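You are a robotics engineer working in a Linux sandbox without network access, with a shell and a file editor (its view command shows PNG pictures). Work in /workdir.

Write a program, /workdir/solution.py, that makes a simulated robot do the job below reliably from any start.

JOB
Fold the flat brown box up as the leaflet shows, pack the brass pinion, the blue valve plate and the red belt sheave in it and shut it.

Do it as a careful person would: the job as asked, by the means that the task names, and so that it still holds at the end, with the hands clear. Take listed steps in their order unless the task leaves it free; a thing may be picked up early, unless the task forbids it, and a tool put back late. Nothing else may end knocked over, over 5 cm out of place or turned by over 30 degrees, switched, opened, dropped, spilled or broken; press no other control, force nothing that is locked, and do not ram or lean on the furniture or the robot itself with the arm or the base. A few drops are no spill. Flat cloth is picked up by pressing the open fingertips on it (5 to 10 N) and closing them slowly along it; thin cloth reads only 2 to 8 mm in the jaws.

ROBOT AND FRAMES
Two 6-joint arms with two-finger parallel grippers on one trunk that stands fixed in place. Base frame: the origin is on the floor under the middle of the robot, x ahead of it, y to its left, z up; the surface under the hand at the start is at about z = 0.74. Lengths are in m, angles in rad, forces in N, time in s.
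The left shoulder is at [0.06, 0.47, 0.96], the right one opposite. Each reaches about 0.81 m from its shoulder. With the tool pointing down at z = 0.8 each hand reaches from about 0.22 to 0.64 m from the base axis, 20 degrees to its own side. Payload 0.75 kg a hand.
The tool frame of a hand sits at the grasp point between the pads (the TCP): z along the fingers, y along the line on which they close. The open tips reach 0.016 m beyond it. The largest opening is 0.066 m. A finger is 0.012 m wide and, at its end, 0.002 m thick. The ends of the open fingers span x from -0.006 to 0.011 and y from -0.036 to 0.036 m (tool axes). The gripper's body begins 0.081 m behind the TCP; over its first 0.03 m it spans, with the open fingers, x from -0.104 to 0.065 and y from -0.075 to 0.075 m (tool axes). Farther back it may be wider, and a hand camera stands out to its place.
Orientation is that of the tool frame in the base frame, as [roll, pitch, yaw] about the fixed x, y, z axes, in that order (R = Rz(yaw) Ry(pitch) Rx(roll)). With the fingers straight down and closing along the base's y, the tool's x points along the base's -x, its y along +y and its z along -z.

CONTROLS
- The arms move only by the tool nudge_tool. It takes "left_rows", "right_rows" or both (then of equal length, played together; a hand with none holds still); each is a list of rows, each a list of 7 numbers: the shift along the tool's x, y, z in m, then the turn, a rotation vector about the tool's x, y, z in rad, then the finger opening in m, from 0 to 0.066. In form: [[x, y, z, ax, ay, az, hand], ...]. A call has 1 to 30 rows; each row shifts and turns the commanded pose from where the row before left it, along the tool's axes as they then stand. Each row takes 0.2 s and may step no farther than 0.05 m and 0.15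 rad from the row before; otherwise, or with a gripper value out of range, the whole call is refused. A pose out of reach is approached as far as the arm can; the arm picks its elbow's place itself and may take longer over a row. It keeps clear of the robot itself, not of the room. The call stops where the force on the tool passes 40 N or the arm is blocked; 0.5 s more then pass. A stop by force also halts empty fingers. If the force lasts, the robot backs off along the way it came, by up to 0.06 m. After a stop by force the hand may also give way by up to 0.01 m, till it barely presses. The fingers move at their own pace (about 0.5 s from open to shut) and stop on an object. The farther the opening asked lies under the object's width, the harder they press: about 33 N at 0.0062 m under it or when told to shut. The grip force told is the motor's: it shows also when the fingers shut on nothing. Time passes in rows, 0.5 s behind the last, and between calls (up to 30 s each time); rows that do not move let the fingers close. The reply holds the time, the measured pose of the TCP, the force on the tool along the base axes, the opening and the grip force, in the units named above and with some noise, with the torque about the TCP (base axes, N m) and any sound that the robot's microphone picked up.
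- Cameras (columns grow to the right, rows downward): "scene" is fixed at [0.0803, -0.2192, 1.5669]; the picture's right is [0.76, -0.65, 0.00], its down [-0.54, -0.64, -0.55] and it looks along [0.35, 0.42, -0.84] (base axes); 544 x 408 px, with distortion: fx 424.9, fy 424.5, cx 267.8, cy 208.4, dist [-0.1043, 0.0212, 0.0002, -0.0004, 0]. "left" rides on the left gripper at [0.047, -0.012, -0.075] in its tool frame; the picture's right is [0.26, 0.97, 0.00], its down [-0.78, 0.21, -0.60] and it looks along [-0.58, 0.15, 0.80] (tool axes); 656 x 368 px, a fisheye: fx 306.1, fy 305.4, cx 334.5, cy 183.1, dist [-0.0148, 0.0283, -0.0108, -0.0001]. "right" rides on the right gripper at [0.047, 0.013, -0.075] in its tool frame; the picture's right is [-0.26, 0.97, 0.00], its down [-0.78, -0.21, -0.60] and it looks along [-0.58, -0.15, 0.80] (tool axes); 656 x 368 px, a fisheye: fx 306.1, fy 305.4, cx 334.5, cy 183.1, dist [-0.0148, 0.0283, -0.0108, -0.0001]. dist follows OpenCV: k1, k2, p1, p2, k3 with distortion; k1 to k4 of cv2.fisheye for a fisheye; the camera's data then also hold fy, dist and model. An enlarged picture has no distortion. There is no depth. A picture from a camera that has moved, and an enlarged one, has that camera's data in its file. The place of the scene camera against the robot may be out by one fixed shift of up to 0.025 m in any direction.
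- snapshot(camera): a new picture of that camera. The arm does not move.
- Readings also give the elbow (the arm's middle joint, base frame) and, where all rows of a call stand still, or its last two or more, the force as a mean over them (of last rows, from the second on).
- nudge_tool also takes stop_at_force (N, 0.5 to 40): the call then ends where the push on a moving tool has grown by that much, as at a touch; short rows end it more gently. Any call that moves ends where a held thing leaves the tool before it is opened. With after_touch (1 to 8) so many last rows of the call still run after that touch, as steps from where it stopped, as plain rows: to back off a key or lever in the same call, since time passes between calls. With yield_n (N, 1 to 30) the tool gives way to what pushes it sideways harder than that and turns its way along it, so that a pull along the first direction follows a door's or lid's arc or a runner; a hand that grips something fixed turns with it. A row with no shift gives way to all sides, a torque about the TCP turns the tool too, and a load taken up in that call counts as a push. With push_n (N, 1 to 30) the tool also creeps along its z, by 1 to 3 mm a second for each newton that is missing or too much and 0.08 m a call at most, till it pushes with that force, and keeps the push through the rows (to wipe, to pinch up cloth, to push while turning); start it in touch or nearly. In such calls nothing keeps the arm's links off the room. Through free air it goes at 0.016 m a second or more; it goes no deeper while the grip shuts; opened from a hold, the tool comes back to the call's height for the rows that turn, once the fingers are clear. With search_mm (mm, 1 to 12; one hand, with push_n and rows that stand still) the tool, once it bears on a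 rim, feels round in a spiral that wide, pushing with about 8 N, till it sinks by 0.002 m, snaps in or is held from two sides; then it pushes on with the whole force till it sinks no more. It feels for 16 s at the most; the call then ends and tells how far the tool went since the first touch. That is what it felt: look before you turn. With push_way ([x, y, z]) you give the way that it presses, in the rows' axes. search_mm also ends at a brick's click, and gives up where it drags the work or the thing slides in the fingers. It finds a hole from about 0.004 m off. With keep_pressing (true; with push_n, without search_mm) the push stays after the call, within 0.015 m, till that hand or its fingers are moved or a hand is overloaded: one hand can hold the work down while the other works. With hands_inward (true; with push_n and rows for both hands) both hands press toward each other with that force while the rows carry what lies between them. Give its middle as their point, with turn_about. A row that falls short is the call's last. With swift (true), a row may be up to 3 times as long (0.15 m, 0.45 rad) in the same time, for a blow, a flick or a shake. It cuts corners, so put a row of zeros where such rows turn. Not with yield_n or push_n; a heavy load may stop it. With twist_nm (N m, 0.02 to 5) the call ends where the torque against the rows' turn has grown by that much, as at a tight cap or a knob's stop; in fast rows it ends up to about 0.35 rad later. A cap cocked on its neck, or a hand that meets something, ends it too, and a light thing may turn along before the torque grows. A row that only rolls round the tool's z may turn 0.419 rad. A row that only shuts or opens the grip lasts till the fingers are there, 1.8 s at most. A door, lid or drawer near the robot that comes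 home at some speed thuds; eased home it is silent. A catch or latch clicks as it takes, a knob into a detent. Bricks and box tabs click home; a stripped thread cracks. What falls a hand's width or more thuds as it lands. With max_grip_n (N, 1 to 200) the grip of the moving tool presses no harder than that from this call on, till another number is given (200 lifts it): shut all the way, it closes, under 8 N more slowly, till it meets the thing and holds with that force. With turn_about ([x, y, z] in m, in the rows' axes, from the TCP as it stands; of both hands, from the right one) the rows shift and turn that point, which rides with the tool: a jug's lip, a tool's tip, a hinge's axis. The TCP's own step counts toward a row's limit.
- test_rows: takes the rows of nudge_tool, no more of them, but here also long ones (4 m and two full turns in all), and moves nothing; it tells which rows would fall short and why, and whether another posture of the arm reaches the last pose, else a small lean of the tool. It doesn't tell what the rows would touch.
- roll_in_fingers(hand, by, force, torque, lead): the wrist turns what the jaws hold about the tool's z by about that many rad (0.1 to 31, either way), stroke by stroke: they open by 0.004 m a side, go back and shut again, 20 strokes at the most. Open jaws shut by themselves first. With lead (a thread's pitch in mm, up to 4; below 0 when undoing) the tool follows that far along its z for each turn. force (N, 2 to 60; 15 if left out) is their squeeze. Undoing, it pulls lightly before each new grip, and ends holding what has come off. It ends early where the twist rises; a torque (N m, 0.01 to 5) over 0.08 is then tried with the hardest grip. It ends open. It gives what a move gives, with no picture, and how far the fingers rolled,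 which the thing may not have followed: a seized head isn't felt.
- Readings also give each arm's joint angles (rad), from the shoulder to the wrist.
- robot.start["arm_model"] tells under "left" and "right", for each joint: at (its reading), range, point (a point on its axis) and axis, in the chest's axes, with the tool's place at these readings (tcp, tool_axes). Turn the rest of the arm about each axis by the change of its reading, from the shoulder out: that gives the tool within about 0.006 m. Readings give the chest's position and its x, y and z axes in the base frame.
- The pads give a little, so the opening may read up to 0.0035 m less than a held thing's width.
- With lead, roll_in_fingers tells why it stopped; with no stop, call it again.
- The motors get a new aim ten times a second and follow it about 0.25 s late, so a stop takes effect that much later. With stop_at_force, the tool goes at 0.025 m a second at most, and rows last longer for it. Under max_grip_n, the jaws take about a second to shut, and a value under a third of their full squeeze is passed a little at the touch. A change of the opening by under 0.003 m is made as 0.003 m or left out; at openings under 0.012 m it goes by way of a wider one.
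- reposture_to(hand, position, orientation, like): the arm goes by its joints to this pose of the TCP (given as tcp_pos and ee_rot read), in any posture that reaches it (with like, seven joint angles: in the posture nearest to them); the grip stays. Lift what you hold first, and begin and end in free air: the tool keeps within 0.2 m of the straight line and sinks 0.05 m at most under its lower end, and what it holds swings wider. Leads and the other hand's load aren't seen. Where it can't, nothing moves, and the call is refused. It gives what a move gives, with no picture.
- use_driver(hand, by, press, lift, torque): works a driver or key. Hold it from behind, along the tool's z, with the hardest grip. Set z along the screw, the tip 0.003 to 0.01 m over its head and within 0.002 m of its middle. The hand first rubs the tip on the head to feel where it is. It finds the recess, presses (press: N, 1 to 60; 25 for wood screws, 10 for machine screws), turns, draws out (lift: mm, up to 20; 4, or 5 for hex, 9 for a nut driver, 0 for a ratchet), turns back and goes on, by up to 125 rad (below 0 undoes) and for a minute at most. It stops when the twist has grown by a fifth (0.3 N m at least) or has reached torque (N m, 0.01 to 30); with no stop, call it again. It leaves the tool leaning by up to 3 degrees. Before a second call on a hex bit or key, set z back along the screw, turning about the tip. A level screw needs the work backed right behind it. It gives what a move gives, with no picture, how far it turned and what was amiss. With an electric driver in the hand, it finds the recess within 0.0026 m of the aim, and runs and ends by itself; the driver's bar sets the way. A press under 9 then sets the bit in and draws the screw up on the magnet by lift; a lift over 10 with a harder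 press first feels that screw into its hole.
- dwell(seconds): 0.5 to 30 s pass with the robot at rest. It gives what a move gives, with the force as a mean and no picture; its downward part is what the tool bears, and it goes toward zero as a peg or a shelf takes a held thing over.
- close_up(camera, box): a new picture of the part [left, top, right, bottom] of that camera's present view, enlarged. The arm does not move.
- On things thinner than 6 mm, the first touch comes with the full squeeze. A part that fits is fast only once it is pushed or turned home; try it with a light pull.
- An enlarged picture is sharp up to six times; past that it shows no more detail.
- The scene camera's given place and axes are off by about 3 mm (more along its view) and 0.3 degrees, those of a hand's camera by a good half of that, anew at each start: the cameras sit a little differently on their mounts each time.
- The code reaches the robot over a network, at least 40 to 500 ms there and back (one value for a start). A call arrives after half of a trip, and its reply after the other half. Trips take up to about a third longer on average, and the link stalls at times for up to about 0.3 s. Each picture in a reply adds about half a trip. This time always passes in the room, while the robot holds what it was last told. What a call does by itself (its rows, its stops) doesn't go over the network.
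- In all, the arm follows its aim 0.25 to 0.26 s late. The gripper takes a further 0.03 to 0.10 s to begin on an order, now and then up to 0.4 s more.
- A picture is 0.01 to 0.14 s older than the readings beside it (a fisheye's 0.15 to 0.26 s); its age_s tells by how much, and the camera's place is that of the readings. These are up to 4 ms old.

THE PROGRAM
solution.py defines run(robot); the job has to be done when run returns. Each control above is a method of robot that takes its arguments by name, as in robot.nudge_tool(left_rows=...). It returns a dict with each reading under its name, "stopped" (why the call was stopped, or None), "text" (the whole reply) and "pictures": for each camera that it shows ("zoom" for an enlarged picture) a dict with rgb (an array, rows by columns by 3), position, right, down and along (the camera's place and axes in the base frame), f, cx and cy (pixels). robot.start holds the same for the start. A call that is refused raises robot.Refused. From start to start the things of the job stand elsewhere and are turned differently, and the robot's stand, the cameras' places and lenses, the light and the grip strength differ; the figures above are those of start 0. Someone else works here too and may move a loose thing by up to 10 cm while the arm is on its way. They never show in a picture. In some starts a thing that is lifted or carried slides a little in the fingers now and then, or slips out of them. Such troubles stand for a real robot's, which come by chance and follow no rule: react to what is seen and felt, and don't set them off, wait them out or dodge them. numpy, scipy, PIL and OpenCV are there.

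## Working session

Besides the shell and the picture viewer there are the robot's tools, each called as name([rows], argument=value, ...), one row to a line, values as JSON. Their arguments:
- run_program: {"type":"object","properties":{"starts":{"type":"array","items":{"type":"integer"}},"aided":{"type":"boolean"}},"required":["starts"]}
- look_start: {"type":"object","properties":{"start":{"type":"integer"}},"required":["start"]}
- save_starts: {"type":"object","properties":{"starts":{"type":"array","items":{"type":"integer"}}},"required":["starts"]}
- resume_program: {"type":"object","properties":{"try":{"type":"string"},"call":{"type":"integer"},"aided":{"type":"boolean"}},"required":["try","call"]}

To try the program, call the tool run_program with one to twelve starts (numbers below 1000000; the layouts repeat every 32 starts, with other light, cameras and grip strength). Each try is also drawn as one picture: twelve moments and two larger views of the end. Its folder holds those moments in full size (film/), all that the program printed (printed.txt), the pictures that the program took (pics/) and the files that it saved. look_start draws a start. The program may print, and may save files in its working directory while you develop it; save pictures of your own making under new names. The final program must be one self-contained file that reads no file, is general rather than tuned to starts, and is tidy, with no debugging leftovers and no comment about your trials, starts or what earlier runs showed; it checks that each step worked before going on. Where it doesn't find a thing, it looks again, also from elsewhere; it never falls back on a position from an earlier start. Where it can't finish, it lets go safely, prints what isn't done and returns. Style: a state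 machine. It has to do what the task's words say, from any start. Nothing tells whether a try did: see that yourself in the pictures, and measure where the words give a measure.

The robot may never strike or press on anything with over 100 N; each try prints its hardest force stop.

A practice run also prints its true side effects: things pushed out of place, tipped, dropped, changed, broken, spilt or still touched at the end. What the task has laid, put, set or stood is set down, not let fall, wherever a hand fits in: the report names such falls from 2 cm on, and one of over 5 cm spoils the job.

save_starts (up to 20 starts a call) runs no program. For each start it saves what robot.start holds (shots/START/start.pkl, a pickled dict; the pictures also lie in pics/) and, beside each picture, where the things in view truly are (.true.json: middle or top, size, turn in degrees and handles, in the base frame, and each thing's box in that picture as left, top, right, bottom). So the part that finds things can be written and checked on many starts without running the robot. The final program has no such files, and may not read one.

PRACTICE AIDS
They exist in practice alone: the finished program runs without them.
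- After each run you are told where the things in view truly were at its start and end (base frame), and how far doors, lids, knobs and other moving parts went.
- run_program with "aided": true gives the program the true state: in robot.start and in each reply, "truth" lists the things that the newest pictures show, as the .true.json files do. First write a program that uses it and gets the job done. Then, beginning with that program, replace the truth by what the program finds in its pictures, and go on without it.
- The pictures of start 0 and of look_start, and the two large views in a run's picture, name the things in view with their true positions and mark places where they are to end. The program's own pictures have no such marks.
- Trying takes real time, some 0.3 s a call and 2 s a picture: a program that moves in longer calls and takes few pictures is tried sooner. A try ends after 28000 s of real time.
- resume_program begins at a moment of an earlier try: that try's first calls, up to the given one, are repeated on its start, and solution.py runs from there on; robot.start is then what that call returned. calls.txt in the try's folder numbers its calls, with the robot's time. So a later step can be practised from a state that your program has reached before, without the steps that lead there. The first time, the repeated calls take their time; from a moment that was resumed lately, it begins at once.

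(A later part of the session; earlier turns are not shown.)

```bash
cd /workdir && cat dev/40_sight.py dev/45_parts.py
```

```text
# Sight: the box's outline in the pictures tells its place, its creases and the errors of the arms

BOX, FOLDS = slice(0, 6), slice(6, 20)
JOINTS = {"left": slice(20, 26), "right": slice(35, 41)}
SHIFT = {"left": slice(26, 29), "right": slice(41, 44)}
MOUNT = {"left": slice(29, 35), "right": slice(44, 50), "scene": slice(50, 56)}
BLUR = slice(56, 62)
AREA = np.array([[0.15, -0.55], [0.85, 0.75]])


def balanced(picture):
    """The picture without its colour cast, as told by the robot's own dark grey parts."""
    rgb = cv2.GaussianBlur(np.asarray(picture, np.float32), (0, 0), 0.7)
    bright, clipped = rgb.mean(2), rgb[..., 0] > 245
    grey = rgb[(bright > 12) & (bright < np.clip(np.percentile(bright, 30), 30, 70))]
    grey = grey[np.ptp(grey, axis=1) < 0.45 * grey.mean(1)]
    if len(grey) > 500:
        rgb /= np.median(grey / grey.mean(1, keepdims=True), 0) ** 0.85
    red, green, blue = rgb.transpose(2, 0, 1)
    red[clipped] = np.maximum(red, green + 0.67 * (green - blue))[clipped]
    return rgb


class View:
    """A picture with the place of its camera."""

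    def __init__(self, picture, camera, arm=None):
        self.picture, self.camera, self.arm = picture, camera, arm
        self.q = arm.q.copy() if arm else None
        self.told = (np.array(picture["position"]), Rotation.from_matrix(
            np.stack([picture["right"], picture["down"], picture["along"]], 1)).as_matrix())
        self.eye, self.axes = self.told
        self.rgb = balanced(picture["rgb"])
        red, green, blue = self.rgb.transpose(2, 0, 1)
        self.bright, self.warmth = self.rgb.mean(2), np.log((red + 5) / (blue + 5))
        self.yellowness = (green - blue) / np.maximum(red - blue, 1)
        self.card = (self.warmth > 0.22) & (self.warmth < 0.8) & (np.abs(self.yellowness - 0.6) < 0.25) & (self.bright > 35)
        self.table = (self.warmth < -0.04) & (self.warmth > -0.45) & (self.bright > 45)
        self.paint = {"red": (self.warmth > 0.45) & (np.abs(self.yellowness) < 0.3),
                      "blue": (self.warmth < -0.55) & (self.bright > 15),
                      "brass": (self.warmth > 0.2) & (self.yellowness > np.interp(self.warmth, (0.5, 0.7), (0.72, 0.52)))}

    def correct(self, mount):
        """Puts the camera where the errors of its arm and of its mount say that it is."""
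        self.eye, self.axes = self.told
        if self.arm:
            (read_tip, read_axes, _), (tip, axes) = self.arm.chain(self.q), self.arm.place(self.q)
            turn = axes @ read_axes.T
            self.eye, self.axes = tip + turn @ (self.eye - read_tip), turn @ self.axes
        self.eye, self.axes = self.eye + self.axes @ mount[:3], self.axes @ rotation(mount[3:])

    def project(self, points):
        x, y, z = np.moveaxis((points - self.eye) @ self.axes, -1, 0)
        model, k = self.picture.get("model"), self.picture.get("dist")
        if model == "fisheye":
            r = np.hypot(x, y) + 1e-12
            t = np.arctan2(r, z)
            scale = t * np.polyval([*k[::-1], 1], np.minimum(t, 1.4) ** 2) / r
            a, b = x * scale, y * scale
        else:
            a, b = x / np.maximum(z, 1e-3), y / np.maximum(z, 1e-3)
            if model == "radial":
                r2 = np.minimum(a * a + b * b, 1.5)
                scale = np.polyval([k[4], k[1], k[0], 1], r2)
                a, b = (a * scale + 2 * k[2] * a * b + k[3] * (r2 + 2 * a * a),
                        b * scale + k[2] * (r2 + 2 * b * b) + 2 * k[3] * a * b)
        f = self.picture["f"]
        return np.stack([f * a + self.picture["cx"], self.picture.get("fy", f) * b + self.picture["cy"]], -1)

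    def plan(self, image, height, cell, area=AREA):
        """The picture as seen from straight above on a level plane: rows along x, columns along y."""
        x, y = np.meshgrid(*(np.arange(a, b, cell) for a, b in zip(*area)), indexing="ij")
        points = np.stack([x, y, np.full(x.shape, height)], -1)
        return self.sample(image, self.project(points), 0) * (unit(points - self.eye) @ self.axes[:, 2] > 0.4)

    @staticmethod
    def sample(image, pixels, outside=np.nan):
        return map_coordinates(image.astype(np.float32), [pixels[..., 1], pixels[..., 0]], order=1, cval=outside)


def twist(about, axes):
    """What shifts along these axes and turns round them through a point do, as shifts and turns about the origin."""
    return np.block([[axes, np.cross(about, axes.T).T], [np.zeros((3, 3)), axes]])


class Tracker:
    """A Kalman filter over the box and the errors of arms and cameras, fed with the box's edges."""

    def __init__(self, arms):
        self.arms, self.box = arms, Box()
        self.mount = {camera: np.zeros(6) for camera in MOUNT}
        spread = np.zeros(BLUR.stop)
        for hand in JOINTS:
            spread[JOINTS[hand]] = [0.012, 0.012, 0.015, 0.05, 0.05, 0.05]
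            spread[SHIFT[hand]] = 0.002
            spread[MOUNT[hand]] = [0.0015] * 3 + [0.003] * 3
        spread[MOUNT["scene"]] = [0.012] * 3 + [0.005] * 3
        self.covariance = np.diag(spread ** 2)

    def forget(self, indices, spread):
        self.covariance[indices, :] = self.covariance[:, indices] = 0
        self.covariance[indices, indices] = np.square(spread)

    def loosen(self, mm=2.0, degrees=1.0):
        """The box may have slid; it lies flat on the table."""
        self.box.origin[2], self.box.axes = TABLE + HALF, rz(self.box.yaw)
        self.covariance[[0, 1, 5], [0, 1, 5]] += np.array([mm / 1000, mm / 1000, np.radians(degrees)]) ** 2
        self.forget([2, 3, 4], [0.0001, 0.001, 0.001])

    def expect(self, crease, degrees, spread):
        self.box.angle[crease] = degrees
        self.forget([FOLDS.start + CREASES.index(crease)], [np.radians(spread)])

    def doubt(self, crease):
        index = FOLDS.start + CREASES.index(crease)
        return np.degrees(np.sqrt(self.covariance[index, index]))

    def apply(self, change):
        self.box.origin = self.box.origin + change[:3]
        self.box.axes = rotation(change[3:6]) @ self.box.axes
        for crease, turn in zip(CREASES, change[FOLDS]):
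            self.box.angle[crease] += np.degrees(turn)
        for arm in self.arms.both:
            arm.offset = arm.offset + change[JOINTS[arm.name]]
            arm.shift = arm.shift + change[SHIFT[arm.name]]
        for camera in MOUNT:
            self.mount[camera] = self.mount[camera] + change[MOUNT[camera]]

    def influence(self, view, points, panels, gradient):
        """How each unknown changes a pixel measure that has this gradient at these points of the box."""
        wrench = np.c_[gradient, np.cross(points, gradient)]
        rows = np.zeros((len(points), BLUR.stop))
        rows[:, BOX] = wrench @ twist(self.box.origin, np.eye(3))
        for index, crease in enumerate(CREASES):
            _, pivot, axis, _ = PANELS[crease]
            axis = self.box.frame(crease)[0] @ [*axis, 0]
            rows[:, FOLDS.start + index] = wrench @ np.r_[np.cross(self.box.on(crease, *pivot), axis), axis]
        rows[:, FOLDS] *= CARRIES[panels]
        rows[:, MOUNT[view.camera]] = rows[:, BLUR] = -wrench @ twist(view.eye, view.axes)
        if view.arm:
            tip, _, jacobian = view.arm.chain(view.q + view.arm.offset)
            rows[:, JOINTS[view.camera]] = -wrench @ twist(tip, np.eye(3)) @ jacobian
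            rows[:, SHIFT[view.camera]] = -gradient
        return rows

    def outline(self, view):
        """The points where the box should stand against the background, and the picture's normal there."""
        frames = [self.box.frame(name) for name in NAMES]
        axes, shifts = np.array([f[0] for f in frames])[EDGE_PANEL], np.array([f[1] for f in frames])[EDGE_PANEL]
        points = np.einsum("nij,nj->ni", axes, EDGE_POINT) + shifts
        outward, face = np.einsum("nij,nj->ni", axes, EDGE_NORMAL), axes[:, :, 2]
        rays = points - view.eye
        corner = np.sign((rays * face).sum(1) * (rays * outward).sum(1))[:, None]
        points = points - corner * HALF * face
        rays = points - view.eye
        across = unit(np.cross(rays, np.cross(face, outward)))
        across *= np.sign((across * (outward - corner * face)).sum(1))[:, None]
        margin = 3 * np.linalg.norm(rays, axis=1)[:, None] / view.picture["f"]
        free = (self.box.cast(view.eye, rays + across * margin)[0] < 0) & (rays @ view.axes[:, 2] > 0.01)
        points, across, tangent = points[free], across[free], np.cross(face, outward)[free]
        pixels = view.project(points)
        slopes = np.stack([(view.project(points + step) - pixels) * 1e5 for step in np.eye(3) / 1e5], 2)
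        normal = unit(np.einsum("nij,nj->ni", slopes, tangent)[:, ::-1] * (1, -1) + 1e-9)
        gradient = np.einsum("ni,nij->nj", normal, slopes)
        sign = np.sign((gradient * across).sum(1))[:, None]
        return points, EDGE_PANEL[free], pixels, normal * sign, gradient * sign

    @staticmethod
    def edges(view, pixels, normal, reach):
        """How far along each normal the card gives way to the background, and where it does so at all."""
        steps = np.arange(-np.ceil(reach.max()) - 4, np.ceil(reach.max()) + 4.1, 0.5)
        line = pixels[:, None] + steps[None, :, None] * normal[:, None]
        contrast, card, warmth, bright = (view.sample(image, line) for image in (
            view.rgb[..., 0] - view.rgb[..., 2], view.card, view.warmth, view.bright))
        fall = np.nan_to_num(contrast[:, 5:-7] - contrast[:, 7:-5])
        near = np.abs(steps[6:-6]) / reach[:, None]
        lit = bright[:, 12:] / (bright[:, :-12] + 1)
        behind = (warmth[:, 12:] < -0.04) & (lit > 0.3) | (warmth[:, 12:] < 0.12) & (lit > 0.55)
        fits = (card[:, :-12] > 0.5) & behind & (near <= 1)
        score = np.where(fits, fall * (1 - 0.5 * near), 0)
        each, best = np.arange(len(pixels)), np.clip(score.argmax(1), 1, score.shape[1] - 2)
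        a, b, c = fall[each, best - 1], fall[each, best], fall[each, best + 1]
        return steps[6:-6][best] + 0.25 * np.clip((a - c) / (a - 2 * b + c - 1e-6), -1, 1), score[each, best] > 4

    def known(self, degrees):
        """The panels whose creases are known that well."""
        return [name for name in NAMES if all(self.doubt(crease) < degrees for crease in carried_by(name))]

    def stencil(self, eye, yaw, cell):
        """The box's shadow on the table round its middle, as cast from the eye, with a rim of the other sign."""
        box, known, middle = self.box.copy(), self.known(10), 90
        box.axes = rz(yaw)
        sure, whole = np.zeros((2, 2 * middle + 1, 2 * middle + 1), np.uint8)
        for name in NAMES:
            axes, shift = box.frame(name)
            rays = np.array(PANELS[name][3]) / 1000 @ axes[:, :2].T + shift - eye
            stretch = 1 / np.maximum(rays[:, 2:] / (box.origin[2] - eye[2]), 0.1)
            corners = (eye + rays * stretch - box.origin)[:, 1::-1] / cell + middle
            for image in (sure, whole) if name in known and stretch.max() < 1.3 else (whole,):
                cv2.fillPoly(image, [np.int32(corners * 16)], 1, shift=4)
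        return (sure.astype(np.float32) - (cv2.dilate(sure, np.ones((9, 9))) > whole)) / sure.sum()

    def search(self, views, turn, reach):
        """The place near the present one where the box covers most card, and how much of itself it covers."""
        cell, best = 0.004, (-np.inf, None)
        plans = [view.plan(view.card.astype(np.float32) - view.table, TABLE + 2 * HALF, cell) for view in views]
        places = AREA[0] + cell * np.moveaxis(np.indices(plans[0].shape), 0, -1)
        too_far = np.linalg.norm(places - self.box.origin[:2], axis=-1) > reach
        for yaw in self.box.yaw + np.radians(np.arange(-turn, turn, 3)):
            score = sum(cv2.filter2D(plan, -1, self.stencil(view.eye, yaw, cell), borderType=cv2.BORDER_CONSTANT)
                        for view, plan in zip(views, plans)) - 10 * too_far
            if score.max() > best[0]:
                best = score.max(), Box(*places.reshape(-1, 2)[score.argmax()], yaw)
        return best[1], best[0]

    def relocate(self, views):
        seen, share = self.search(views, 45, 0.16)
        if share < 0.25:
            raise Trouble("the box is out of sight")
        self.box.origin, self.box.axes = seen.origin, seen.axes
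        self.loosen(12, 4)

    @staticmethod
    def cover(view, box, names):
        """Where in the picture these panels are."""
        image = np.zeros(view.card.shape, np.uint8)
        for name in names:
            axes, shift = box.frame(name)
            pixels = view.project(EDGE_POINT[EDGE_PANEL == NAMES.index(name)] @ axes.T + shift)
            cv2.fillPoly(image, [np.int32(np.clip(pixels, -2000, 2000) * 16)], 1, shift=4)
        return image > 0

    def scan(self, views, guesses):
        """For each guess at some creases: by how many square mm the panels on them cover more card than table."""
        moved = [name for name in NAMES if guesses[0].keys() & carried_by(name)]
        scores = np.zeros(len(guesses))
        for view in views:
            free = ~self.cover(view, self.box, [name for name in NAMES if name not in moved])
            pixel = 1000 * np.linalg.norm(self.box.on(moved[0], *PANELS[moved[0]][3][0]) - view.eye) / view.picture["f"]
            evidence = (view.card.astype(np.float32) - view.table) * free * pixel ** 2
            scores += [evidence[self.cover(view, self.box.copy(guess), moved)].sum() for guess in guesses]
        return scores

    def misfit(self, views):
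        """The share of table among what shows where the box should be."""
        covers = [self.cover(view, self.box, self.known(5)) for view in views]
        table, card = np.sum([(view.table[on].sum(), view.card[on].sum()) for view, on in zip(views, covers)], 0)
        return table / (table + card + 1)

    def leap(self, view, seen):
        """The likeliest change of the unknowns that puts the box where a search saw it."""
        spots = [(u, v, 3) for u in (-90, 90) for v in (-120, 0, 120, 240)]
        points, goals = (np.array([box.at(*spot) for spot in spots]) for box in (self.box, seen))
        rows, misses = [], []
        for point, goal in zip(points, goals):
            ray = unit(goal - view.eye)
            across = np.eye(3) - np.outer(ray, ray)
            rows.append(self.influence(view, np.array([point] * 3), [0] * 3, across))
            misses.append(across @ (goal - point))
        rows, misses = np.vstack(rows), np.concatenate(misses)
        gain = self.covariance @ rows.T
        return gain @ np.linalg.solve(rows @ gain + 0.008 ** 2 * np.eye(len(rows)), misses)

    def update(self, view, wide=False):
        """Fits the model to a picture. Returns how many points of its outline lie on an edge there."""
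        view.correct(self.mount[view.camera])
        seen, share = self.search([view], 18, 0.1) if wide else (None, 0)
        self.forget(list(range(BLUR.start, BLUR.stop)), [0.0003] * 3 + [0.0015] * 3)
        prior = self.covariance + 1e-14 * np.eye(BLUR.stop)
        information, change = np.linalg.inv(prior), self.leap(view, seen) if share > 0.2 else np.zeros(BLUR.stop)
        self.apply(change)
        for limit in (30, 30, 20, 12, 8, 5, 3, 2.5):
            view.correct(self.mount[view.camera] + change[BLUR])
            points, panels, pixels, normal, gradient = self.outline(view)
            rows = self.influence(view, points, panels, gradient)
            reach = np.clip(3 * np.sqrt(((rows @ prior) * rows).sum(1)), 2.5, limit)
            miss, found = self.edges(view, pixels, normal, reach) if len(points) else (reach, reach < 0)
            if found.sum() < 12:
                self.apply(-change)
                return 0
            rows, miss, step = rows[found], miss[found], np.zeros(BLUR.stop)
            for floor in (max(0.5, limit / 4), max(0.5, limit / 8), 0.5, 0.5, 0.5):
                left = miss - rows @ step
                scale = max(floor, 1.5 * np.median(np.abs(left)))
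                weight = 0.25 / (scale ** 2 + left ** 2)
                total = information + rows.T @ (rows * weight[:, None])
                step = np.linalg.solve(total, rows.T @ (weight * miss) - information @ change)
            self.apply(step)
            change = change + step
        self.covariance = np.linalg.inv(total)
        view.correct(self.mount[view.camera] + change[BLUR])
        return int((np.abs(miss - rows @ step) < 1.0).sum())


# The parts: outlines in m, the width that the fingers take and the place in the box in mm

THICK = 0.018
CIRCLE = np.array([(cos(a), sin(a)) for a in range(0, 360, 15)])


class Part:
    def __init__(self, name, paint, outline, spot):
        self.name, self.paint, self.outline, self.spot = name, paint, np.array(outline), spot
        self.width, self.radius = np.ptp(self.outline[:, 1]), np.linalg.norm(self.outline, axis=1).max()
        self.round = len(outline) > 4
        self.place, self.yaw = None, 0.0

    @property
    def footprint(self):
        return self.place[:2] + self.outline @ rz(self.yaw)[:2, :2].T

    def silhouette(self, eye, middle, yaw, cell, size):
        """The part as the eye sees it, drawn round its middle on the level of its top."""
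        top = self.outline @ rz(yaw)[:2, :2].T
        foot = top + (eye[:2] - middle[:2] - top) * THICK / (eye[2] - middle[2] + THICK)
        image = np.zeros((2 * size + 1, 2 * size + 1), np.uint8)
        corners = np.int32((np.vstack([top, foot])[:, ::-1] / cell + size) * 16)
        return cv2.fillConvexPoly(image, cv2.convexHull(corners), 1, shift=4)

    def fit(self, view, evidence, middle):
        """The share of the part that shows near a guess, and the place of its top's middle and its yaw there."""
        cell, size, reach = 0.001, 65, 30
        corner = middle[:2] - (size + reach) * cell
        plan = view.plan(evidence, middle[2], cell, (corner, corner + (2 * (size + reach) + 0.5) * cell))
        inside, around = np.maximum(plan, -0.7).astype(np.float32), np.maximum(plan, 0).astype(np.float32)
        best = (-np.inf,)
        for yaw in np.radians([0] if self.round else np.arange(0, 180, 3)):
            shape = self.silhouette(view.eye, middle, yaw, cell, size)
            rim = cv2.dilate(shape, np.ones((17, 17))) - shape
            score = (cv2.matchTemplate(inside, shape.astype(np.float32), cv2.TM_CCORR)
                     - cv2.matchTemplate(around, rim.astype(np.float32), cv2.TM_CCORR)) / shape.sum()
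            if score.max() > best[0]:
                peak = np.argwhere(score > score.max() - 0.01).mean(0)
                best = score.max(), middle + np.r_[(peak - reach) * cell, 0], yaw
        return best

    def find(self, view, box):
        """The best match of the part in a picture: its share, its place and its yaw."""
        paint, on_box = view.paint[self.paint], Tracker.cover(view, box, NAMES)
        evidence = np.where(paint, 1.0, -1.0 * (view.table | view.card))
        if self.paint == "brass":
            evidence[view.card & ~paint & (cv2.dilate(np.uint8(on_box), np.ones((7, 7))) == 0)] = 0.6
        cell = 0.004
        plan = view.plan(np.maximum(evidence, 0), TABLE + THICK, cell).astype(np.float32)
        blobs = cv2.blur(plan, (11, 11)) - 1.5 * cv2.blur(plan, (31, 31))
        peaks = np.argwhere((blobs == cv2.dilate(blobs, np.ones((13, 13)))) & (blobs > 0.1))
        peaks = sorted(peaks, key=lambda peak: -blobs[tuple(peak)])[:3]
        guesses = [np.r_[AREA[0] + cell * peak, TABLE + THICK] for peak in peaks]
        for guess in guesses:
            guess[2] += 2 * HALF * (box.cast(guess, -UP[None])[0][0] >= 0)
        return max((self.fit(view, evidence, guess) for guess in guesses), key=lambda fit: fit[0], default=(0, None, 0))


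def parts():
    return [Part("brass pinion", "brass", 0.0235 * CIRCLE, (-32, -28)),
            Part("blue valve plate", "blue", np.array([(33, 20), (-33, 20), (-33, -20), (33, -20)]) / 1000, (35, 0)),
            Part("red belt sheave", "red", 0.025 * CIRCLE, (-32, 30))]
```

```bash
cd /workdir && sed -n 1,270p dev/50_job.py
```

```text
# The job

DOWN = np.diag([-1.0, 1.0, -1.0])
SAFE = TABLE + 0.08
KEPT = 0.645  # the share of a further bend that a crease keeps
SIDES = {1: "far", -1: "near"}
FRONT = ("front wall", "wall top", "inner wall")
EAR_LEANS = {("far", "back"): (-5, -24, 180), ("near", "back"): (2, -20, 180),
             ("far", "front"): (3, 32, 0), ("near", "front"): (0, 22, 0)}


def finger_corners(axes, outward, opening, depth):
    """The corners of the finger on the outward side, from its tip up to that height over the tool's point."""
    side, corners = np.sign(axes[:, 1] @ outward), []
    for a in (1, -1):
        for thickness, flare in ((0.0, 0.087), (0.0015, 0.42)):
            end, edge = axes @ [0.0055 * a, side * (opening / 2 + thickness), 0], axes @ [0.36 * a, side * flare, -1]
            corners += [end, end + edge * (depth - end[2]) / edge[2]]
    return np.array(corners)


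class Hands:
    """Looking, travelling and the ways of handling card that all steps share."""

    def __init__(self, robot):
        self.robot, self.arms = robot, Arms(robot)
        self.left, self.right = self.arms.both
        self.tracker = Tracker(self.arms)
        self.scene = View(robot.start["pictures"]["scene"], "scene")
        self.parts = parts()

    @property
    def box(self):
        return self.tracker.box

    def view(self, arm=None):
        camera = arm.name if arm else "scene"
        view = View(self.robot.snapshot(camera=camera)["pictures"][camera], camera, arm)
        view.correct(self.tracker.mount[camera])
        return view

    def overview(self, middle, size):
        """An enlarged picture of the scene camera round a point."""
        whole = self.scene
        whole.correct(self.tracker.mount["scene"])
        limits = np.array(whole.rgb.shape[1::-1]) - 1
        half = size * whole.picture["f"] / np.linalg.norm(middle - whole.eye) * np.array([4 / 3, 1])
        half = np.minimum(half, limits / 2)
        centre = np.clip(whole.project(middle), half, limits - half)
        frame = [int(x) for x in (*(centre - half), *(centre + half))]
        view = View(self.robot.close_up(camera="scene", box=frame)["pictures"]["zoom"], "scene")
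        view.correct(self.tracker.mount["scene"])
        return view

    def look(self, mm=3.0, degrees=2.0, folds=(), calibrating=False):
        """Finds the box anew with all cameras, and the creases that may have moved within these bounds."""
        self.arms.play()
        tracker = self.tracker
        views = [self.overview(self.box.at(0, 50, 20), 0.22 + mm / 300), self.view(self.left), self.view(self.right)]
        self.misfit = tracker.misfit(views)  #dev
        if not calibrating and (mm > 15 or tracker.misfit(views) > 0.12):
            tracker.relocate(views)
        for _ in range(2):
            before = self.box.origin.copy()
            tracker.loosen(mm, degrees)
            for crease, low, high in folds:
                angles = np.arange(low, high + 1, 3.0)
                scores = tracker.scan(views, [{crease: a} for a in angles]) - np.abs(angles - self.box.angle[crease])
                tracker.expect(crease, angles[scores.argmax()], 6)
            self.fits = [tracker.update(view, calibrating) for view in views]
            if not folds or np.linalg.norm(self.box.origin - before) < 0.004:
                break
        return views

    def tool(self, toward_u, toward_v, closing):
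        """Tool axes that lean by so many degrees from straight down; closing is a heading on the box."""
        along = self.box.way(np.tan(np.radians(toward_u)), np.tan(np.radians(toward_v)), -1)
        return tool_axes(along, self.box.way(cos(closing), sin(closing), 0))

    @staticmethod
    def upright(arm, point, roll):
        """Tool axes that lean away from the shoulder no more than it takes to reach the point."""
        heading = np.arctan2(*(point - arm.shoulder)[1::-1])
        for lean in np.arange(0, 50, 0.5):
            axes = rz(heading) @ ry(-np.radians(lean)) @ DOWN @ rz(np.radians(roll))
            if np.linalg.norm(point - (HAND + TIP[2]) * axes[:, 2] - arm.shoulder) < 0.555:
                break
        return axes

    @staticmethod
    def rise(arm, height=SAFE):
        if arm.last.force.any():
            arm.line(force=np.zeros(3), rows=2)
        tip = arm.target[0]
        if tip[2] < height:
            arm.line([tip[0], tip[1], height], pace=0.025)

    def hover(self, arm, tip, axes, opening, height=SAFE):
        """Travels to a place over this one."""
        self.rise(arm, height)
        arm.swing(np.array([tip[0], tip[1], max(height, tip[2])]), axes, opening)

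    @staticmethod
    def land(arm, tip, force):
        """Comes down until the lowest corner of the fingertips bears on the point's level."""
        tip = tip + UP * 0.0055 * abs(arm.target[1][2, 0])
        if arm.target[0][2] > tip[2] + 0.02:
            arm.line(tip + 0.02 * UP, pace=0.025)
        arm.line(tip, pace=0.007)
        arm.line(force=-force * UP, rows=2 + int(force / 10))

    def pin(self, arm, u, v, axes, force=25.0, w=3):
        """Holds the card down with the shut fingertips."""
        self.hover(arm, self.box.at(u, v, w), axes, 0.0)
        self.arms.level()
        self.land(arm, self.box.at(u, v, w - 1), force)

    def drag(self, goal, *arms):
        """Slides the box under the hands that pin it."""
        box = self.box
        spots = [box.local(arm.target[0]) for arm in arms]
        rows = 2 + int(max(np.linalg.norm(goal.at(*spot) - box.at(*spot)) for spot in spots) / 0.012)
        for arm, spot in zip(arms, spots):
            arm.line(force=arm.last.force + 0.35 * abs(arm.last.force[2]) * unit(goal.at(*spot) - box.at(*spot) + 1e-9))
        turn = wrap(goal.yaw - box.yaw)
        for share in np.arange(1, rows + 1) / rows:
            between = Box(*(box.origin + (goal.origin - box.origin) * share)[:2], box.yaw + turn * share)
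            for arm, spot in zip(arms, spots):
                tip = between.at(*spot)
                arm.line(tip, self.upright(arm, tip, -90 * arm.side) if len(arms) > 1 else None, pace=0.03)
        for arm in arms:
            arm.wait(1)
            arm.line(force=arm.last.force * UP)
        self.arms.play()
        box.axes = goal.axes
        box.origin = box.origin + np.mean([arm.pose[0] - box.at(*spot) for arm, spot in zip(arms, spots)], 0) * (1, 1, 0)

    def shift(self, arm, x, y):
        """Slides the box there under the one hand that pins it."""
        if np.linalg.norm(self.box.origin[:2] - (x, y)) > 0.012:
            self.drag(Box(x, y, self.box.yaw), arm)

    def check_hold(self, arm, folds=()):
        """Looks whether the fingertips have kept their place on the card."""
        self.arms.play()
        spot = self.box.local(arm.pose[0])
        self.look(8, 3, folds)
        if np.linalg.norm((self.box.local(arm.pose[0]) - spot)[:2]) > 20:
            raise Trouble("the fingertips have slid on the card")

    def line_up(self, x, y):
        """Slides and turns the box under both hands until it lies there, square to the robot."""
        goal = Box(x, y, -0.02)
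        for _ in range(5):
            if np.linalg.norm(self.box.origin - goal.origin) < 0.02 and abs(self.box.yaw) < 0.06:
                return
            back = 190 if self.box.at(0, 190, 0)[0] > 0.29 else 70
            front = -150 if self.box.angle["front wall"] + self.box.angle["wall top"] < 10 else -30
            points = {self.left: self.box.at(0, back, 2), self.right: self.box.at(0, front, 2)}
            arms = [arm for arm in points if np.linalg.norm(points[arm] - arm.shoulder) < 0.72]
            if not arms:
                break
            for arm in arms:
                self.hover(arm, points[arm], self.upright(arm, points[arm], -90 * arm.side), 0.0)
            self.arms.level()
            for arm in arms:
                self.land(arm, points[arm], 18)
            before = self.box.origin.copy()
            self.look()
            if np.linalg.norm(self.box.origin - before) < 0.02:
                self.drag(goal if len(arms) > 1 else Box(x, y, self.box.yaw), *arms)
            for arm in arms:
                self.rise(arm)
            self.look(20, 5)
        raise Trouble("the box does not slide into place")

    def straighten(self):
        if abs(self.box.yaw) > 0.16:
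            self.line_up(0.39, 0.06)

    def stand_by(self, *arms):
        """Takes hands off the work and to their own side."""
        for arm in arms:
            with suppress(OutOfReach):
                self.rise(arm, TABLE + 0.12)
            point = np.array([0.38, 0.06 + 0.28 * arm.side, TABLE + 0.2])
            arm.swing(point, rz(-arm.side * 1.5) @ DOWN, OPEN)


class Flap:
    """A panel whose neighbour lies flat, and the finger that works on it from outside."""

    def __init__(self, box, name, along, width, axes, opening):
        _, pivot, axis, _ = PANELS[name]
        self.name, self.width, self.axes, self.opening = name, width / 1000, axes, opening
        self.crease = box.at(*(np.array(pivot) + along * np.abs(axis)), 1.5)
        self.out = box.way(axis[1] * -1, axis[0], 0)
        self.finger = axes[:, 1] * np.sign(axes[:, 1] @ self.out) * opening / 2

    def spoke(self, degrees):
        return self.out * cos(degrees) + UP * sin(degrees)

    def tip(self, degrees, radius, under=HALF):
        """Where the tool is when its outer finger is at the panel's outer face."""
        return self.crease + radius * self.spoke(degrees) - under * self.spoke(degrees + 90) - self.finger


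class Card(Hands):
    """Raising and bending panels."""

    def raise_edge(self, arm, holder, flap, push, top):
        """Lifts a flat panel's edge by friction."""
        start = flap.tip(0, flap.width + 0.006)
        self.land(arm, start, 4)
        drop = arm.target[0] - start
        self.arms.level()
        holder.line(force=holder.last.force + 0.5 * push * flap.out, rows=4)
        arm.line(flap.tip(0, flap.width) + drop, force=-push * flap.out - 5 * UP, rows=4)
        arm.wait(1)
        self.probe('pushed')  #dev
        arm.line(force=-push * flap.out, rows=2)
        for degrees in np.linspace(0, top, 2 + int(np.radians(top) * flap.width / 0.0025))[1:]:
            lift = min(1, degrees / 16) * 0.25 / flap.width * flap.spoke(degrees + 90)
            press = push * np.interp(degrees, (26, 38), (1, 0.8)) * flap.spoke(0.85 * degrees)
            arm.line(flap.tip(degrees, flap.width) + drop, force=lift - press)
        arm.wait(1)
        self.probe('lifted')  #dev

    def let_down(self, arm, holder, flap):
        """Draws the finger back from a raised edge."""
        self.arms.level()
        holder.line(force=holder.last.force * UP, rows=2)
        arm.line(force=np.zeros(3), rows=2)
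        tip = arm.target[0]
        reach = (flap.tip(0, flap.width + 0.012) - tip) @ flap.out
        arm.line(tip + reach * flap.out + 0.008 * UP, pace=0.015)

    def bend(self, arm, flap, peak, moment):
        """Gets behind a raised panel, bends it that far and waits for the crease to set."""
        now, radius = self.box.angle[flap.name], flap.width - 0.011
        drop = UP * 0.0055 * abs(flap.axes[2, 0])
        under = UP * np.clip(flap.width * sin(now), 0.003, 0.009)
        outside = flap.tip(now, flap.width) + drop - under + (0.010 + 0.01 * (now > 45)) * flap.out
        arm.line(outside + under + 0.02 * UP, flap.axes, flap.opening, pace=0.025)
        arm.line(outside, pace=0.012)
        arm.line(flap.tip(now, flap.width) + drop - under, force=-6 * flap.out * (now < 30), rows=3)
        for degrees in np.arange(now + 6, 61, 6):
            push = 0.7 * moment / flap.width * flap.spoke(degrees + 90) - 5 * cos(1.5 * degrees) * flap.spoke(degrees)
            arm.line(flap.tip(degrees, flap.width) + drop - under, force=push)
        self.probe('60')  #dev
        for degrees in np.linspace(max(now, 66), peak, int(peak / 6) - 9):
            push = np.interp(degrees, (66, 160), (0.6, 1)) * moment / radius * flap.spoke(degrees + 90)
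            arm.line(flap.tip(degrees, radius) + drop * np.interp(degrees, (90, 130), (0, 1)), force=push)
        for _ in range(4):
            arm.wait(2)
            self.arms.play()
            short = -arm.miss @ flap.spoke(peak + 90)
            self.probe(f'short {short*1000:.1f}')  #dev
            if short < 0.001:
                arm.line(force=arm.last.force * (0.8 if short < 0 else 1))
                break
            arm.line(force=arm.last.force + min(3, 0.3 + 500 * short) * flap.spoke(peak + 90), rows=2)
        arm.wait(16)
        self.probe('peak')  #dev
        arm.line(force=np.zeros(3), rows=3)
        arm.line(arm.target[0] * (1, 1, 0) + (flap.crease[2] + flap.width + 0.012) * UP + 0.012 * flap.out, pace=0.008)
        self.rise(arm)
```

```bash
cd /workdir && sed -n 271,515p dev/50_job.py
```

```text
    def fold_up(self, name, width, lifting, bending, least, goal, moment):
        """The left hand folds a panel until it stays up. Lifting and bending tell where and how the hand does each."""
        arm, holder = self.left, self.right
        peak = (goal + 10) / KEPT

        def flap(along, lean, opening):
            return Flap(self.box, name, along, width, self.tool(*lean), opening)

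        for _ in range(6):
            if self.box.angle[name] >= least:
                return
            if self.box.angle[name] < 7:
                arm.line(flap(*lifting).tip(0, width / 1000 + 0.009) + 0.02 * UP, flap(*lifting).axes, OPEN, pace=0.025)
                self.raise_edge(arm, holder, flap(*lifting), 14, 35)
                self.let_down(arm, holder, flap(*lifting))
                self.tracker.expect(name, 16, 8)
                self.look(folds=[(name, 0, 60)])
                continue
            self.bend(arm, flap(*bending), peak, moment)
            self.tracker.expect(name, goal, 6)
            ears = [(ear, -60, 30) for ear in CREASES if PANELS[ear][0] == name]
            for ear, _, _ in ears:
                self.tracker.expect(ear, -20, 12)
            self.look(folds=[(name, 0, 120)] + ears)
            if self.box.angle[name] > goal - 25:
                peak = min(172, peak + (goal - self.box.angle[name]) / KEPT)
        raise Trouble(f"the {name} does not stay up")


class Folding(Card):
    """From the blank to the tray."""

    def fold_side(self, sign):
        lean = (-11 * sign, -22 if sign > 0 else -12, 180 + 10 * sign)
        self.straighten()
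        if sign < 0:
            self.hover(self.left, self.box.at(0, 110, 0), self.tool(*lean), OPEN)
        self.pin(self.right, -40 if sign > 0 else 30, -20, self.tool(6, 32, 0))
        self.shift(self.right, 0.385 if sign > 0 else 0.425, 0.085)
        self.hover(self.left, self.box.at(112 * sign, 5, 0), self.tool(*lean), OPEN)
        self.check_hold(self.right)
        self.fold_up(SIDES[sign] + " side", 45, (5, lean, OPEN), (50, lean, OPEN), 83, 88, 0.24)

    def fold_ear(self, arm, name, axes, peak):
        """Sweeps one fingertip round the corner with the ear before it; low at first, or the side would tip in."""
        side, (_, v), _, outline = PANELS[name]
        u, opening = PANELS[side][1][0], 0.036
        radius = (max(abs(corner[1] - v) for corner in outline) - 15) / 1000

        def place(degrees, clear=0.0):
            along = self.box.way(-np.sign(u) * sin(degrees), np.sign(v) * cos(degrees), 0)
            inward = self.box.way(-np.sign(u) * cos(degrees), -np.sign(v) * sin(degrees), 0)
            height = np.interp(degrees, (60, 110), (13, 26))
            corners = finger_corners(axes, self.box.way(u, 0, 0), opening, (42 - height) / 1000)
            tip = self.box.at(u, v, height) + (radius - corners[::2].mean(0) @ along) * along
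            return tip - (max(corners @ inward) + HALF + clear) * inward, inward

        first = min(self.box.angle[name], 0) - 8
        self.hover(arm, place(first, 0.005)[0], axes, opening)
        arm.line(place(first, 0.005)[0], pace=0.015)
        for degrees in np.linspace(first, peak, 20):
            tip, inward = place(degrees)
            arm.line(tip, force=np.interp(degrees, (first, first + 30, 150), (0, 1.5, 2.5)) * inward)
        arm.wait(12)
        self.probe('ear')  #dev
        for degrees in np.linspace(peak - 15, 70, 4):
            arm.line(place(degrees)[0], force=np.zeros(3))
        self.tracker.expect(name, 90, 8)
        self.tracker.expect(side, self.box.angle[side] - 4, 5)

    def fold_ears(self, end):
        arm, holder = (self.left, self.right) if end == "back" else (self.right, self.left)
        ears = [(f"{side} {end} ear", -45, 90) for side in ("near", "far")]

        def step_back():
            self.hover(arm, self.box.at(0, 130 * arm.side, 0), self.tool(*EAR_LEANS["near", end]), 0.036)

        self.straighten()
        step_back()
        if end == "back":
            self.pin(holder, 0, -35, self.tool(0, 32, 0))
            self.shift(holder, 0.40, 0.08)
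        else:
            self.pin(holder, 0, 35, self.tool(0, -30, 180))
            self.shift(holder, 0.385, 0.015)
        for _ in range(6):
            step_back()
            self.check_hold(holder, ears)
            out = [name for name, _, _ in ears if self.box.angle[name] < 30]
            for name in {name for name, _, _ in ears}.difference(out):
                self.tracker.expect(name, 90, 2)
            if not out:
                return
            side = out[0].split()[0]
            self.fold_ear(arm, out[0], self.tool(*EAR_LEANS[side, end]), 170 if side == "far" else 162)
        raise Trouble(f"the {end} ears do not turn in")

    def square_side(self, arm, sign):
        """Pushes a side upright until its ears stand on the base."""
        axes, out, opening = self.tool(*EAR_LEANS[SIDES[sign], "front"]), self.box.way(sign, 0, 0), 0.036
        finger = axes[:, 1] * np.sign(axes[:, 1] @ out) * opening / 2
        outside, against = (self.box.at(sign * u, -40, 38) - finger for u in (109, 93))
        self.hover(arm, outside, axes, opening)
        arm.line(outside, pace=0.015)
        arm.line(against, force=-3 * out, rows=4)
        arm.wait(3)
        self.probe('square')  #dev
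        arm.line((outside + against) / 2, force=np.zeros(3), rows=2)
        self.rise(arm)
        self.tracker.expect(SIDES[sign] + " side", 89, 3)

    def front_spot(self, wall, top, inner, radius):
        """Where a point of the inner wall's outer face is at these angles: mm inside the wall's crease and over it."""
        folded = self.box.copy({"front wall": wall, "wall top": top, "inner wall": inner})
        return folded.local(folded.on("inner wall", 0, -128.2 - radius, -1.5))[1:] + (76.5, -1.5)

    def kink_front(self, arm, holder):
        """Lifts the inner wall's edge and pushes it on, so that the wall top takes a set."""
        flap = Flap(self.box, "front wall", 0, 96, arm.target[1], OPEN)
        self.raise_edge(arm, holder, flap, 14, 12)
        for angles in np.linspace((3, 12, 11), (1, 40, 14), 10)[1:]:
            a, b = self.front_spot(*angles, 44.3)
            arm.line(self.box.at(0, a - 76.5, b + 0.5) - flap.finger, force=-13 * flap.spoke(angles.sum() - 20))
        arm.wait(3)
        self.probe('kinked')  #dev
        self.let_down(arm, holder, flap)
        for crease, angle, spread in zip(FRONT, (1, 16, 1), (4, 8, 2)):
            self.tracker.expect(crease, angle, spread)

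    def at_front(self, arm, a, b, elevation, gap, push, shut=False, **how):
        """Moves the front fingertip a mm inside the front wall's crease and b mm over it."""
        centre = self.box.at(0, a - 76.5 - gap / 2 * sin(elevation), b + 1.5 - gap / 2 * cos(elevation))
        arm.line(centre, self.tool(0, 90 - elevation, 90), 0.0 if shut else gap / 1000, self.box.way(0, *push), **how)

    def raise_front(self, arm):
        """The front finger gets under the inner wall's edge and raises the wall against the ears."""
        go, now = partial(self.at_front, arm), np.array([self.box.angle[crease] for crease in FRONT])

        def behind(angles):
            edge, face = (self.front_spot(*angles, r) for r in (44.3, np.interp(sum(angles), (90, 120), (29, 22))))
            share = np.interp(sum(angles), (70, 100), (0, 1))
            return np.maximum((1 - share) * (edge + (1, -16)) + share * face, (-100, 3))

        a, b = behind(now)
        go(a - 15, b + 30, 58, 0, (0, 0))
        go(a - 11, b, 58, 0, (0, 0))
        go(a, b, 58, 0, (4, 0), rows=3)
        self.probe('under')  #dev
        for more in np.r_[2:9:2, np.arange(88 - now[0], 9, -5)[::-1]]:
            angles = now + (more, min(14, 1.4 * more), min(7, 0.7 * more))
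            tilt = max(70, sum(angles))
            go(*behind(angles), 58, np.interp(angles[0], (45, 88), (0, 66)), 4.5 * np.array([sin(tilt), cos(tilt)]))

    def raise_curled(self, arm):
        """The rear finger raises a wall that has sprung back, while the front finger keeps over the inner wall."""
        def go(wall, a, b, push):
            slope = np.interp(wall, (48, 88), (35, 58))
            tip = a - 24 * cos(wall) + 66 * sin(slope), b + 24 * sin(wall) + 66 * cos(slope)
            self.at_front(arm, *tip, slope, 66, (push, 0))

        first = self.box.angle["front wall"]
        go(first, -60, 40, 0)
        go(first, -45, 0, 0)
        arm.wait(1)
        for share in np.linspace(0, 1, 10):
            go(first + share * (90 - first), -1.5, 0, 8 * share)
            self.probe('c')  #dev

    def roll_over(self, arm):
        """The front finger rolls the inner wall over the ears; the rear finger keeps the front wall upright."""
        for turn in np.arange(145, self.box.angle["wall top"] + self.box.angle["inner wall"] + 23, -6.5)[::-1]:
            top = min(92, turn - 12)
            spot = self.front_spot(90, top, turn - top, np.interp(turn, (105, 140), (22, 29)))
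            elevation, rear = np.interp(turn, (80, 150), (58, 87)), np.interp(turn, (85, 100, 130), (-30, -12, -1.5))
            push = np.interp(turn, (35, 55, 120, 180), (6, 10, 10, 8)) * np.array([max(0, cos(turn)), -max(0.3, sin(turn))])
            self.at_front(arm, *spot, elevation, min(66, (spot[0] - rear) / sin(elevation)), push)
        self.probe('rolled')  #dev

    def seat_tabs(self, arm):
        """Pinches the double wall and rocks it, which lifts the tabs over the base and into their slots."""
        for _ in range(3):
            self.at_front(arm, 22.5, 9, 91, 24, (0, -2), rows=4)
            self.at_front(arm, 12, 9, 90, 14, (0, 0), shut=True, rows=5)
            self.at_front(arm, 9, 11, 79, 11, (0, 1), shut=True, rows=5)
            arm.wait(1)
            self.at_front(arm, 8.5, 9, 88, 10, (0, -3), shut=True, rows=4)
            self.arms.play()
            self.probe('seated')  #dev
            if arm.opening < 0.011:
                break
        thin = 0.006 < arm.opening < 0.011
        for _ in range(3 * thin):
            self.at_front(arm, 8.5, 9, 84, 10, (0, 0), shut=True, rows=3)
            self.at_front(arm, 8.5, 8, 97, 10, (0, -18), shut=True, rows=5)
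            arm.wait(1)
            arm.line(force=np.zeros(3), rows=2)
            self.at_front(arm, 11.5, 9, 94, 16, (0, 0), rows=2)
            self.at_front(arm, 11.5, 9, 84, 16, (0, 0), rows=2)
            self.arms.play()
            self.probe('pushed')  #dev
            if self.arms.clicks:
                break
        arm.line(opening=0.03 if thin else OPEN, force=np.zeros(3), rows=3)
        self.rise(arm, SAFE if thin else SAFE + 0.04)
        return thin

    def press_rim(self, arm):
        """Presses the wall top level, at which the tabs click home."""
        self.pin(arm, 0, -70, self.tool(0, 8, 90), 20, 49)
        arm.wait(1)
        self.rise(arm)
        self.arms.play()

    def fold_front(self):
        arm, holder, lean = self.right, self.left, (8, 16, 80)
        self.straighten()
        self.hover(arm, self.box.at(0, -130, 110), self.tool(*EAR_LEANS["near", "front"]), 0.036)
        self.pin(holder, 0, 38, self.tool(0, -30, 180))
        self.shift(holder, 0.385, 0.055)
        self.check_hold(holder)
        for sign in SIDES if self.box.angle["front wall"] < 30 else ():
            self.square_side(arm, sign)
        self.hover(arm, self.box.at(0, -150, 100), self.tool(*lean), OPEN)
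        self.look()
        for _ in range(5):
            if self.box.on("inner wall", 0, -172.5)[2] > TABLE + 0.009:
                break
            arm.line(self.box.at(0, -150, 30), self.tool(*lean))
            self.kink_front(arm, holder)
            self.look(folds=[("wall top", 0, 60)])
        else:
            raise Trouble("the front wall's edge does not come up")
        self.arms.clicks = 0
        (self.raise_front if self.box.angle["front wall"] < 30 else self.raise_curled)(arm)
        self.probe('upright')  #dev
        self.roll_over(arm)
        thin = self.seat_tabs(arm)
        if thin:
            self.press_rim(arm)
        home = thin and self.arms.clicks
        for crease, angle in zip(FRONT, (90, 88, 91) if home else (50, 50, 47)):
            self.tracker.expect(crease, angle, 1 if home else 8)
        self.look()
        if not home:
            raise Trouble("the front wall's tabs did not click home")
```

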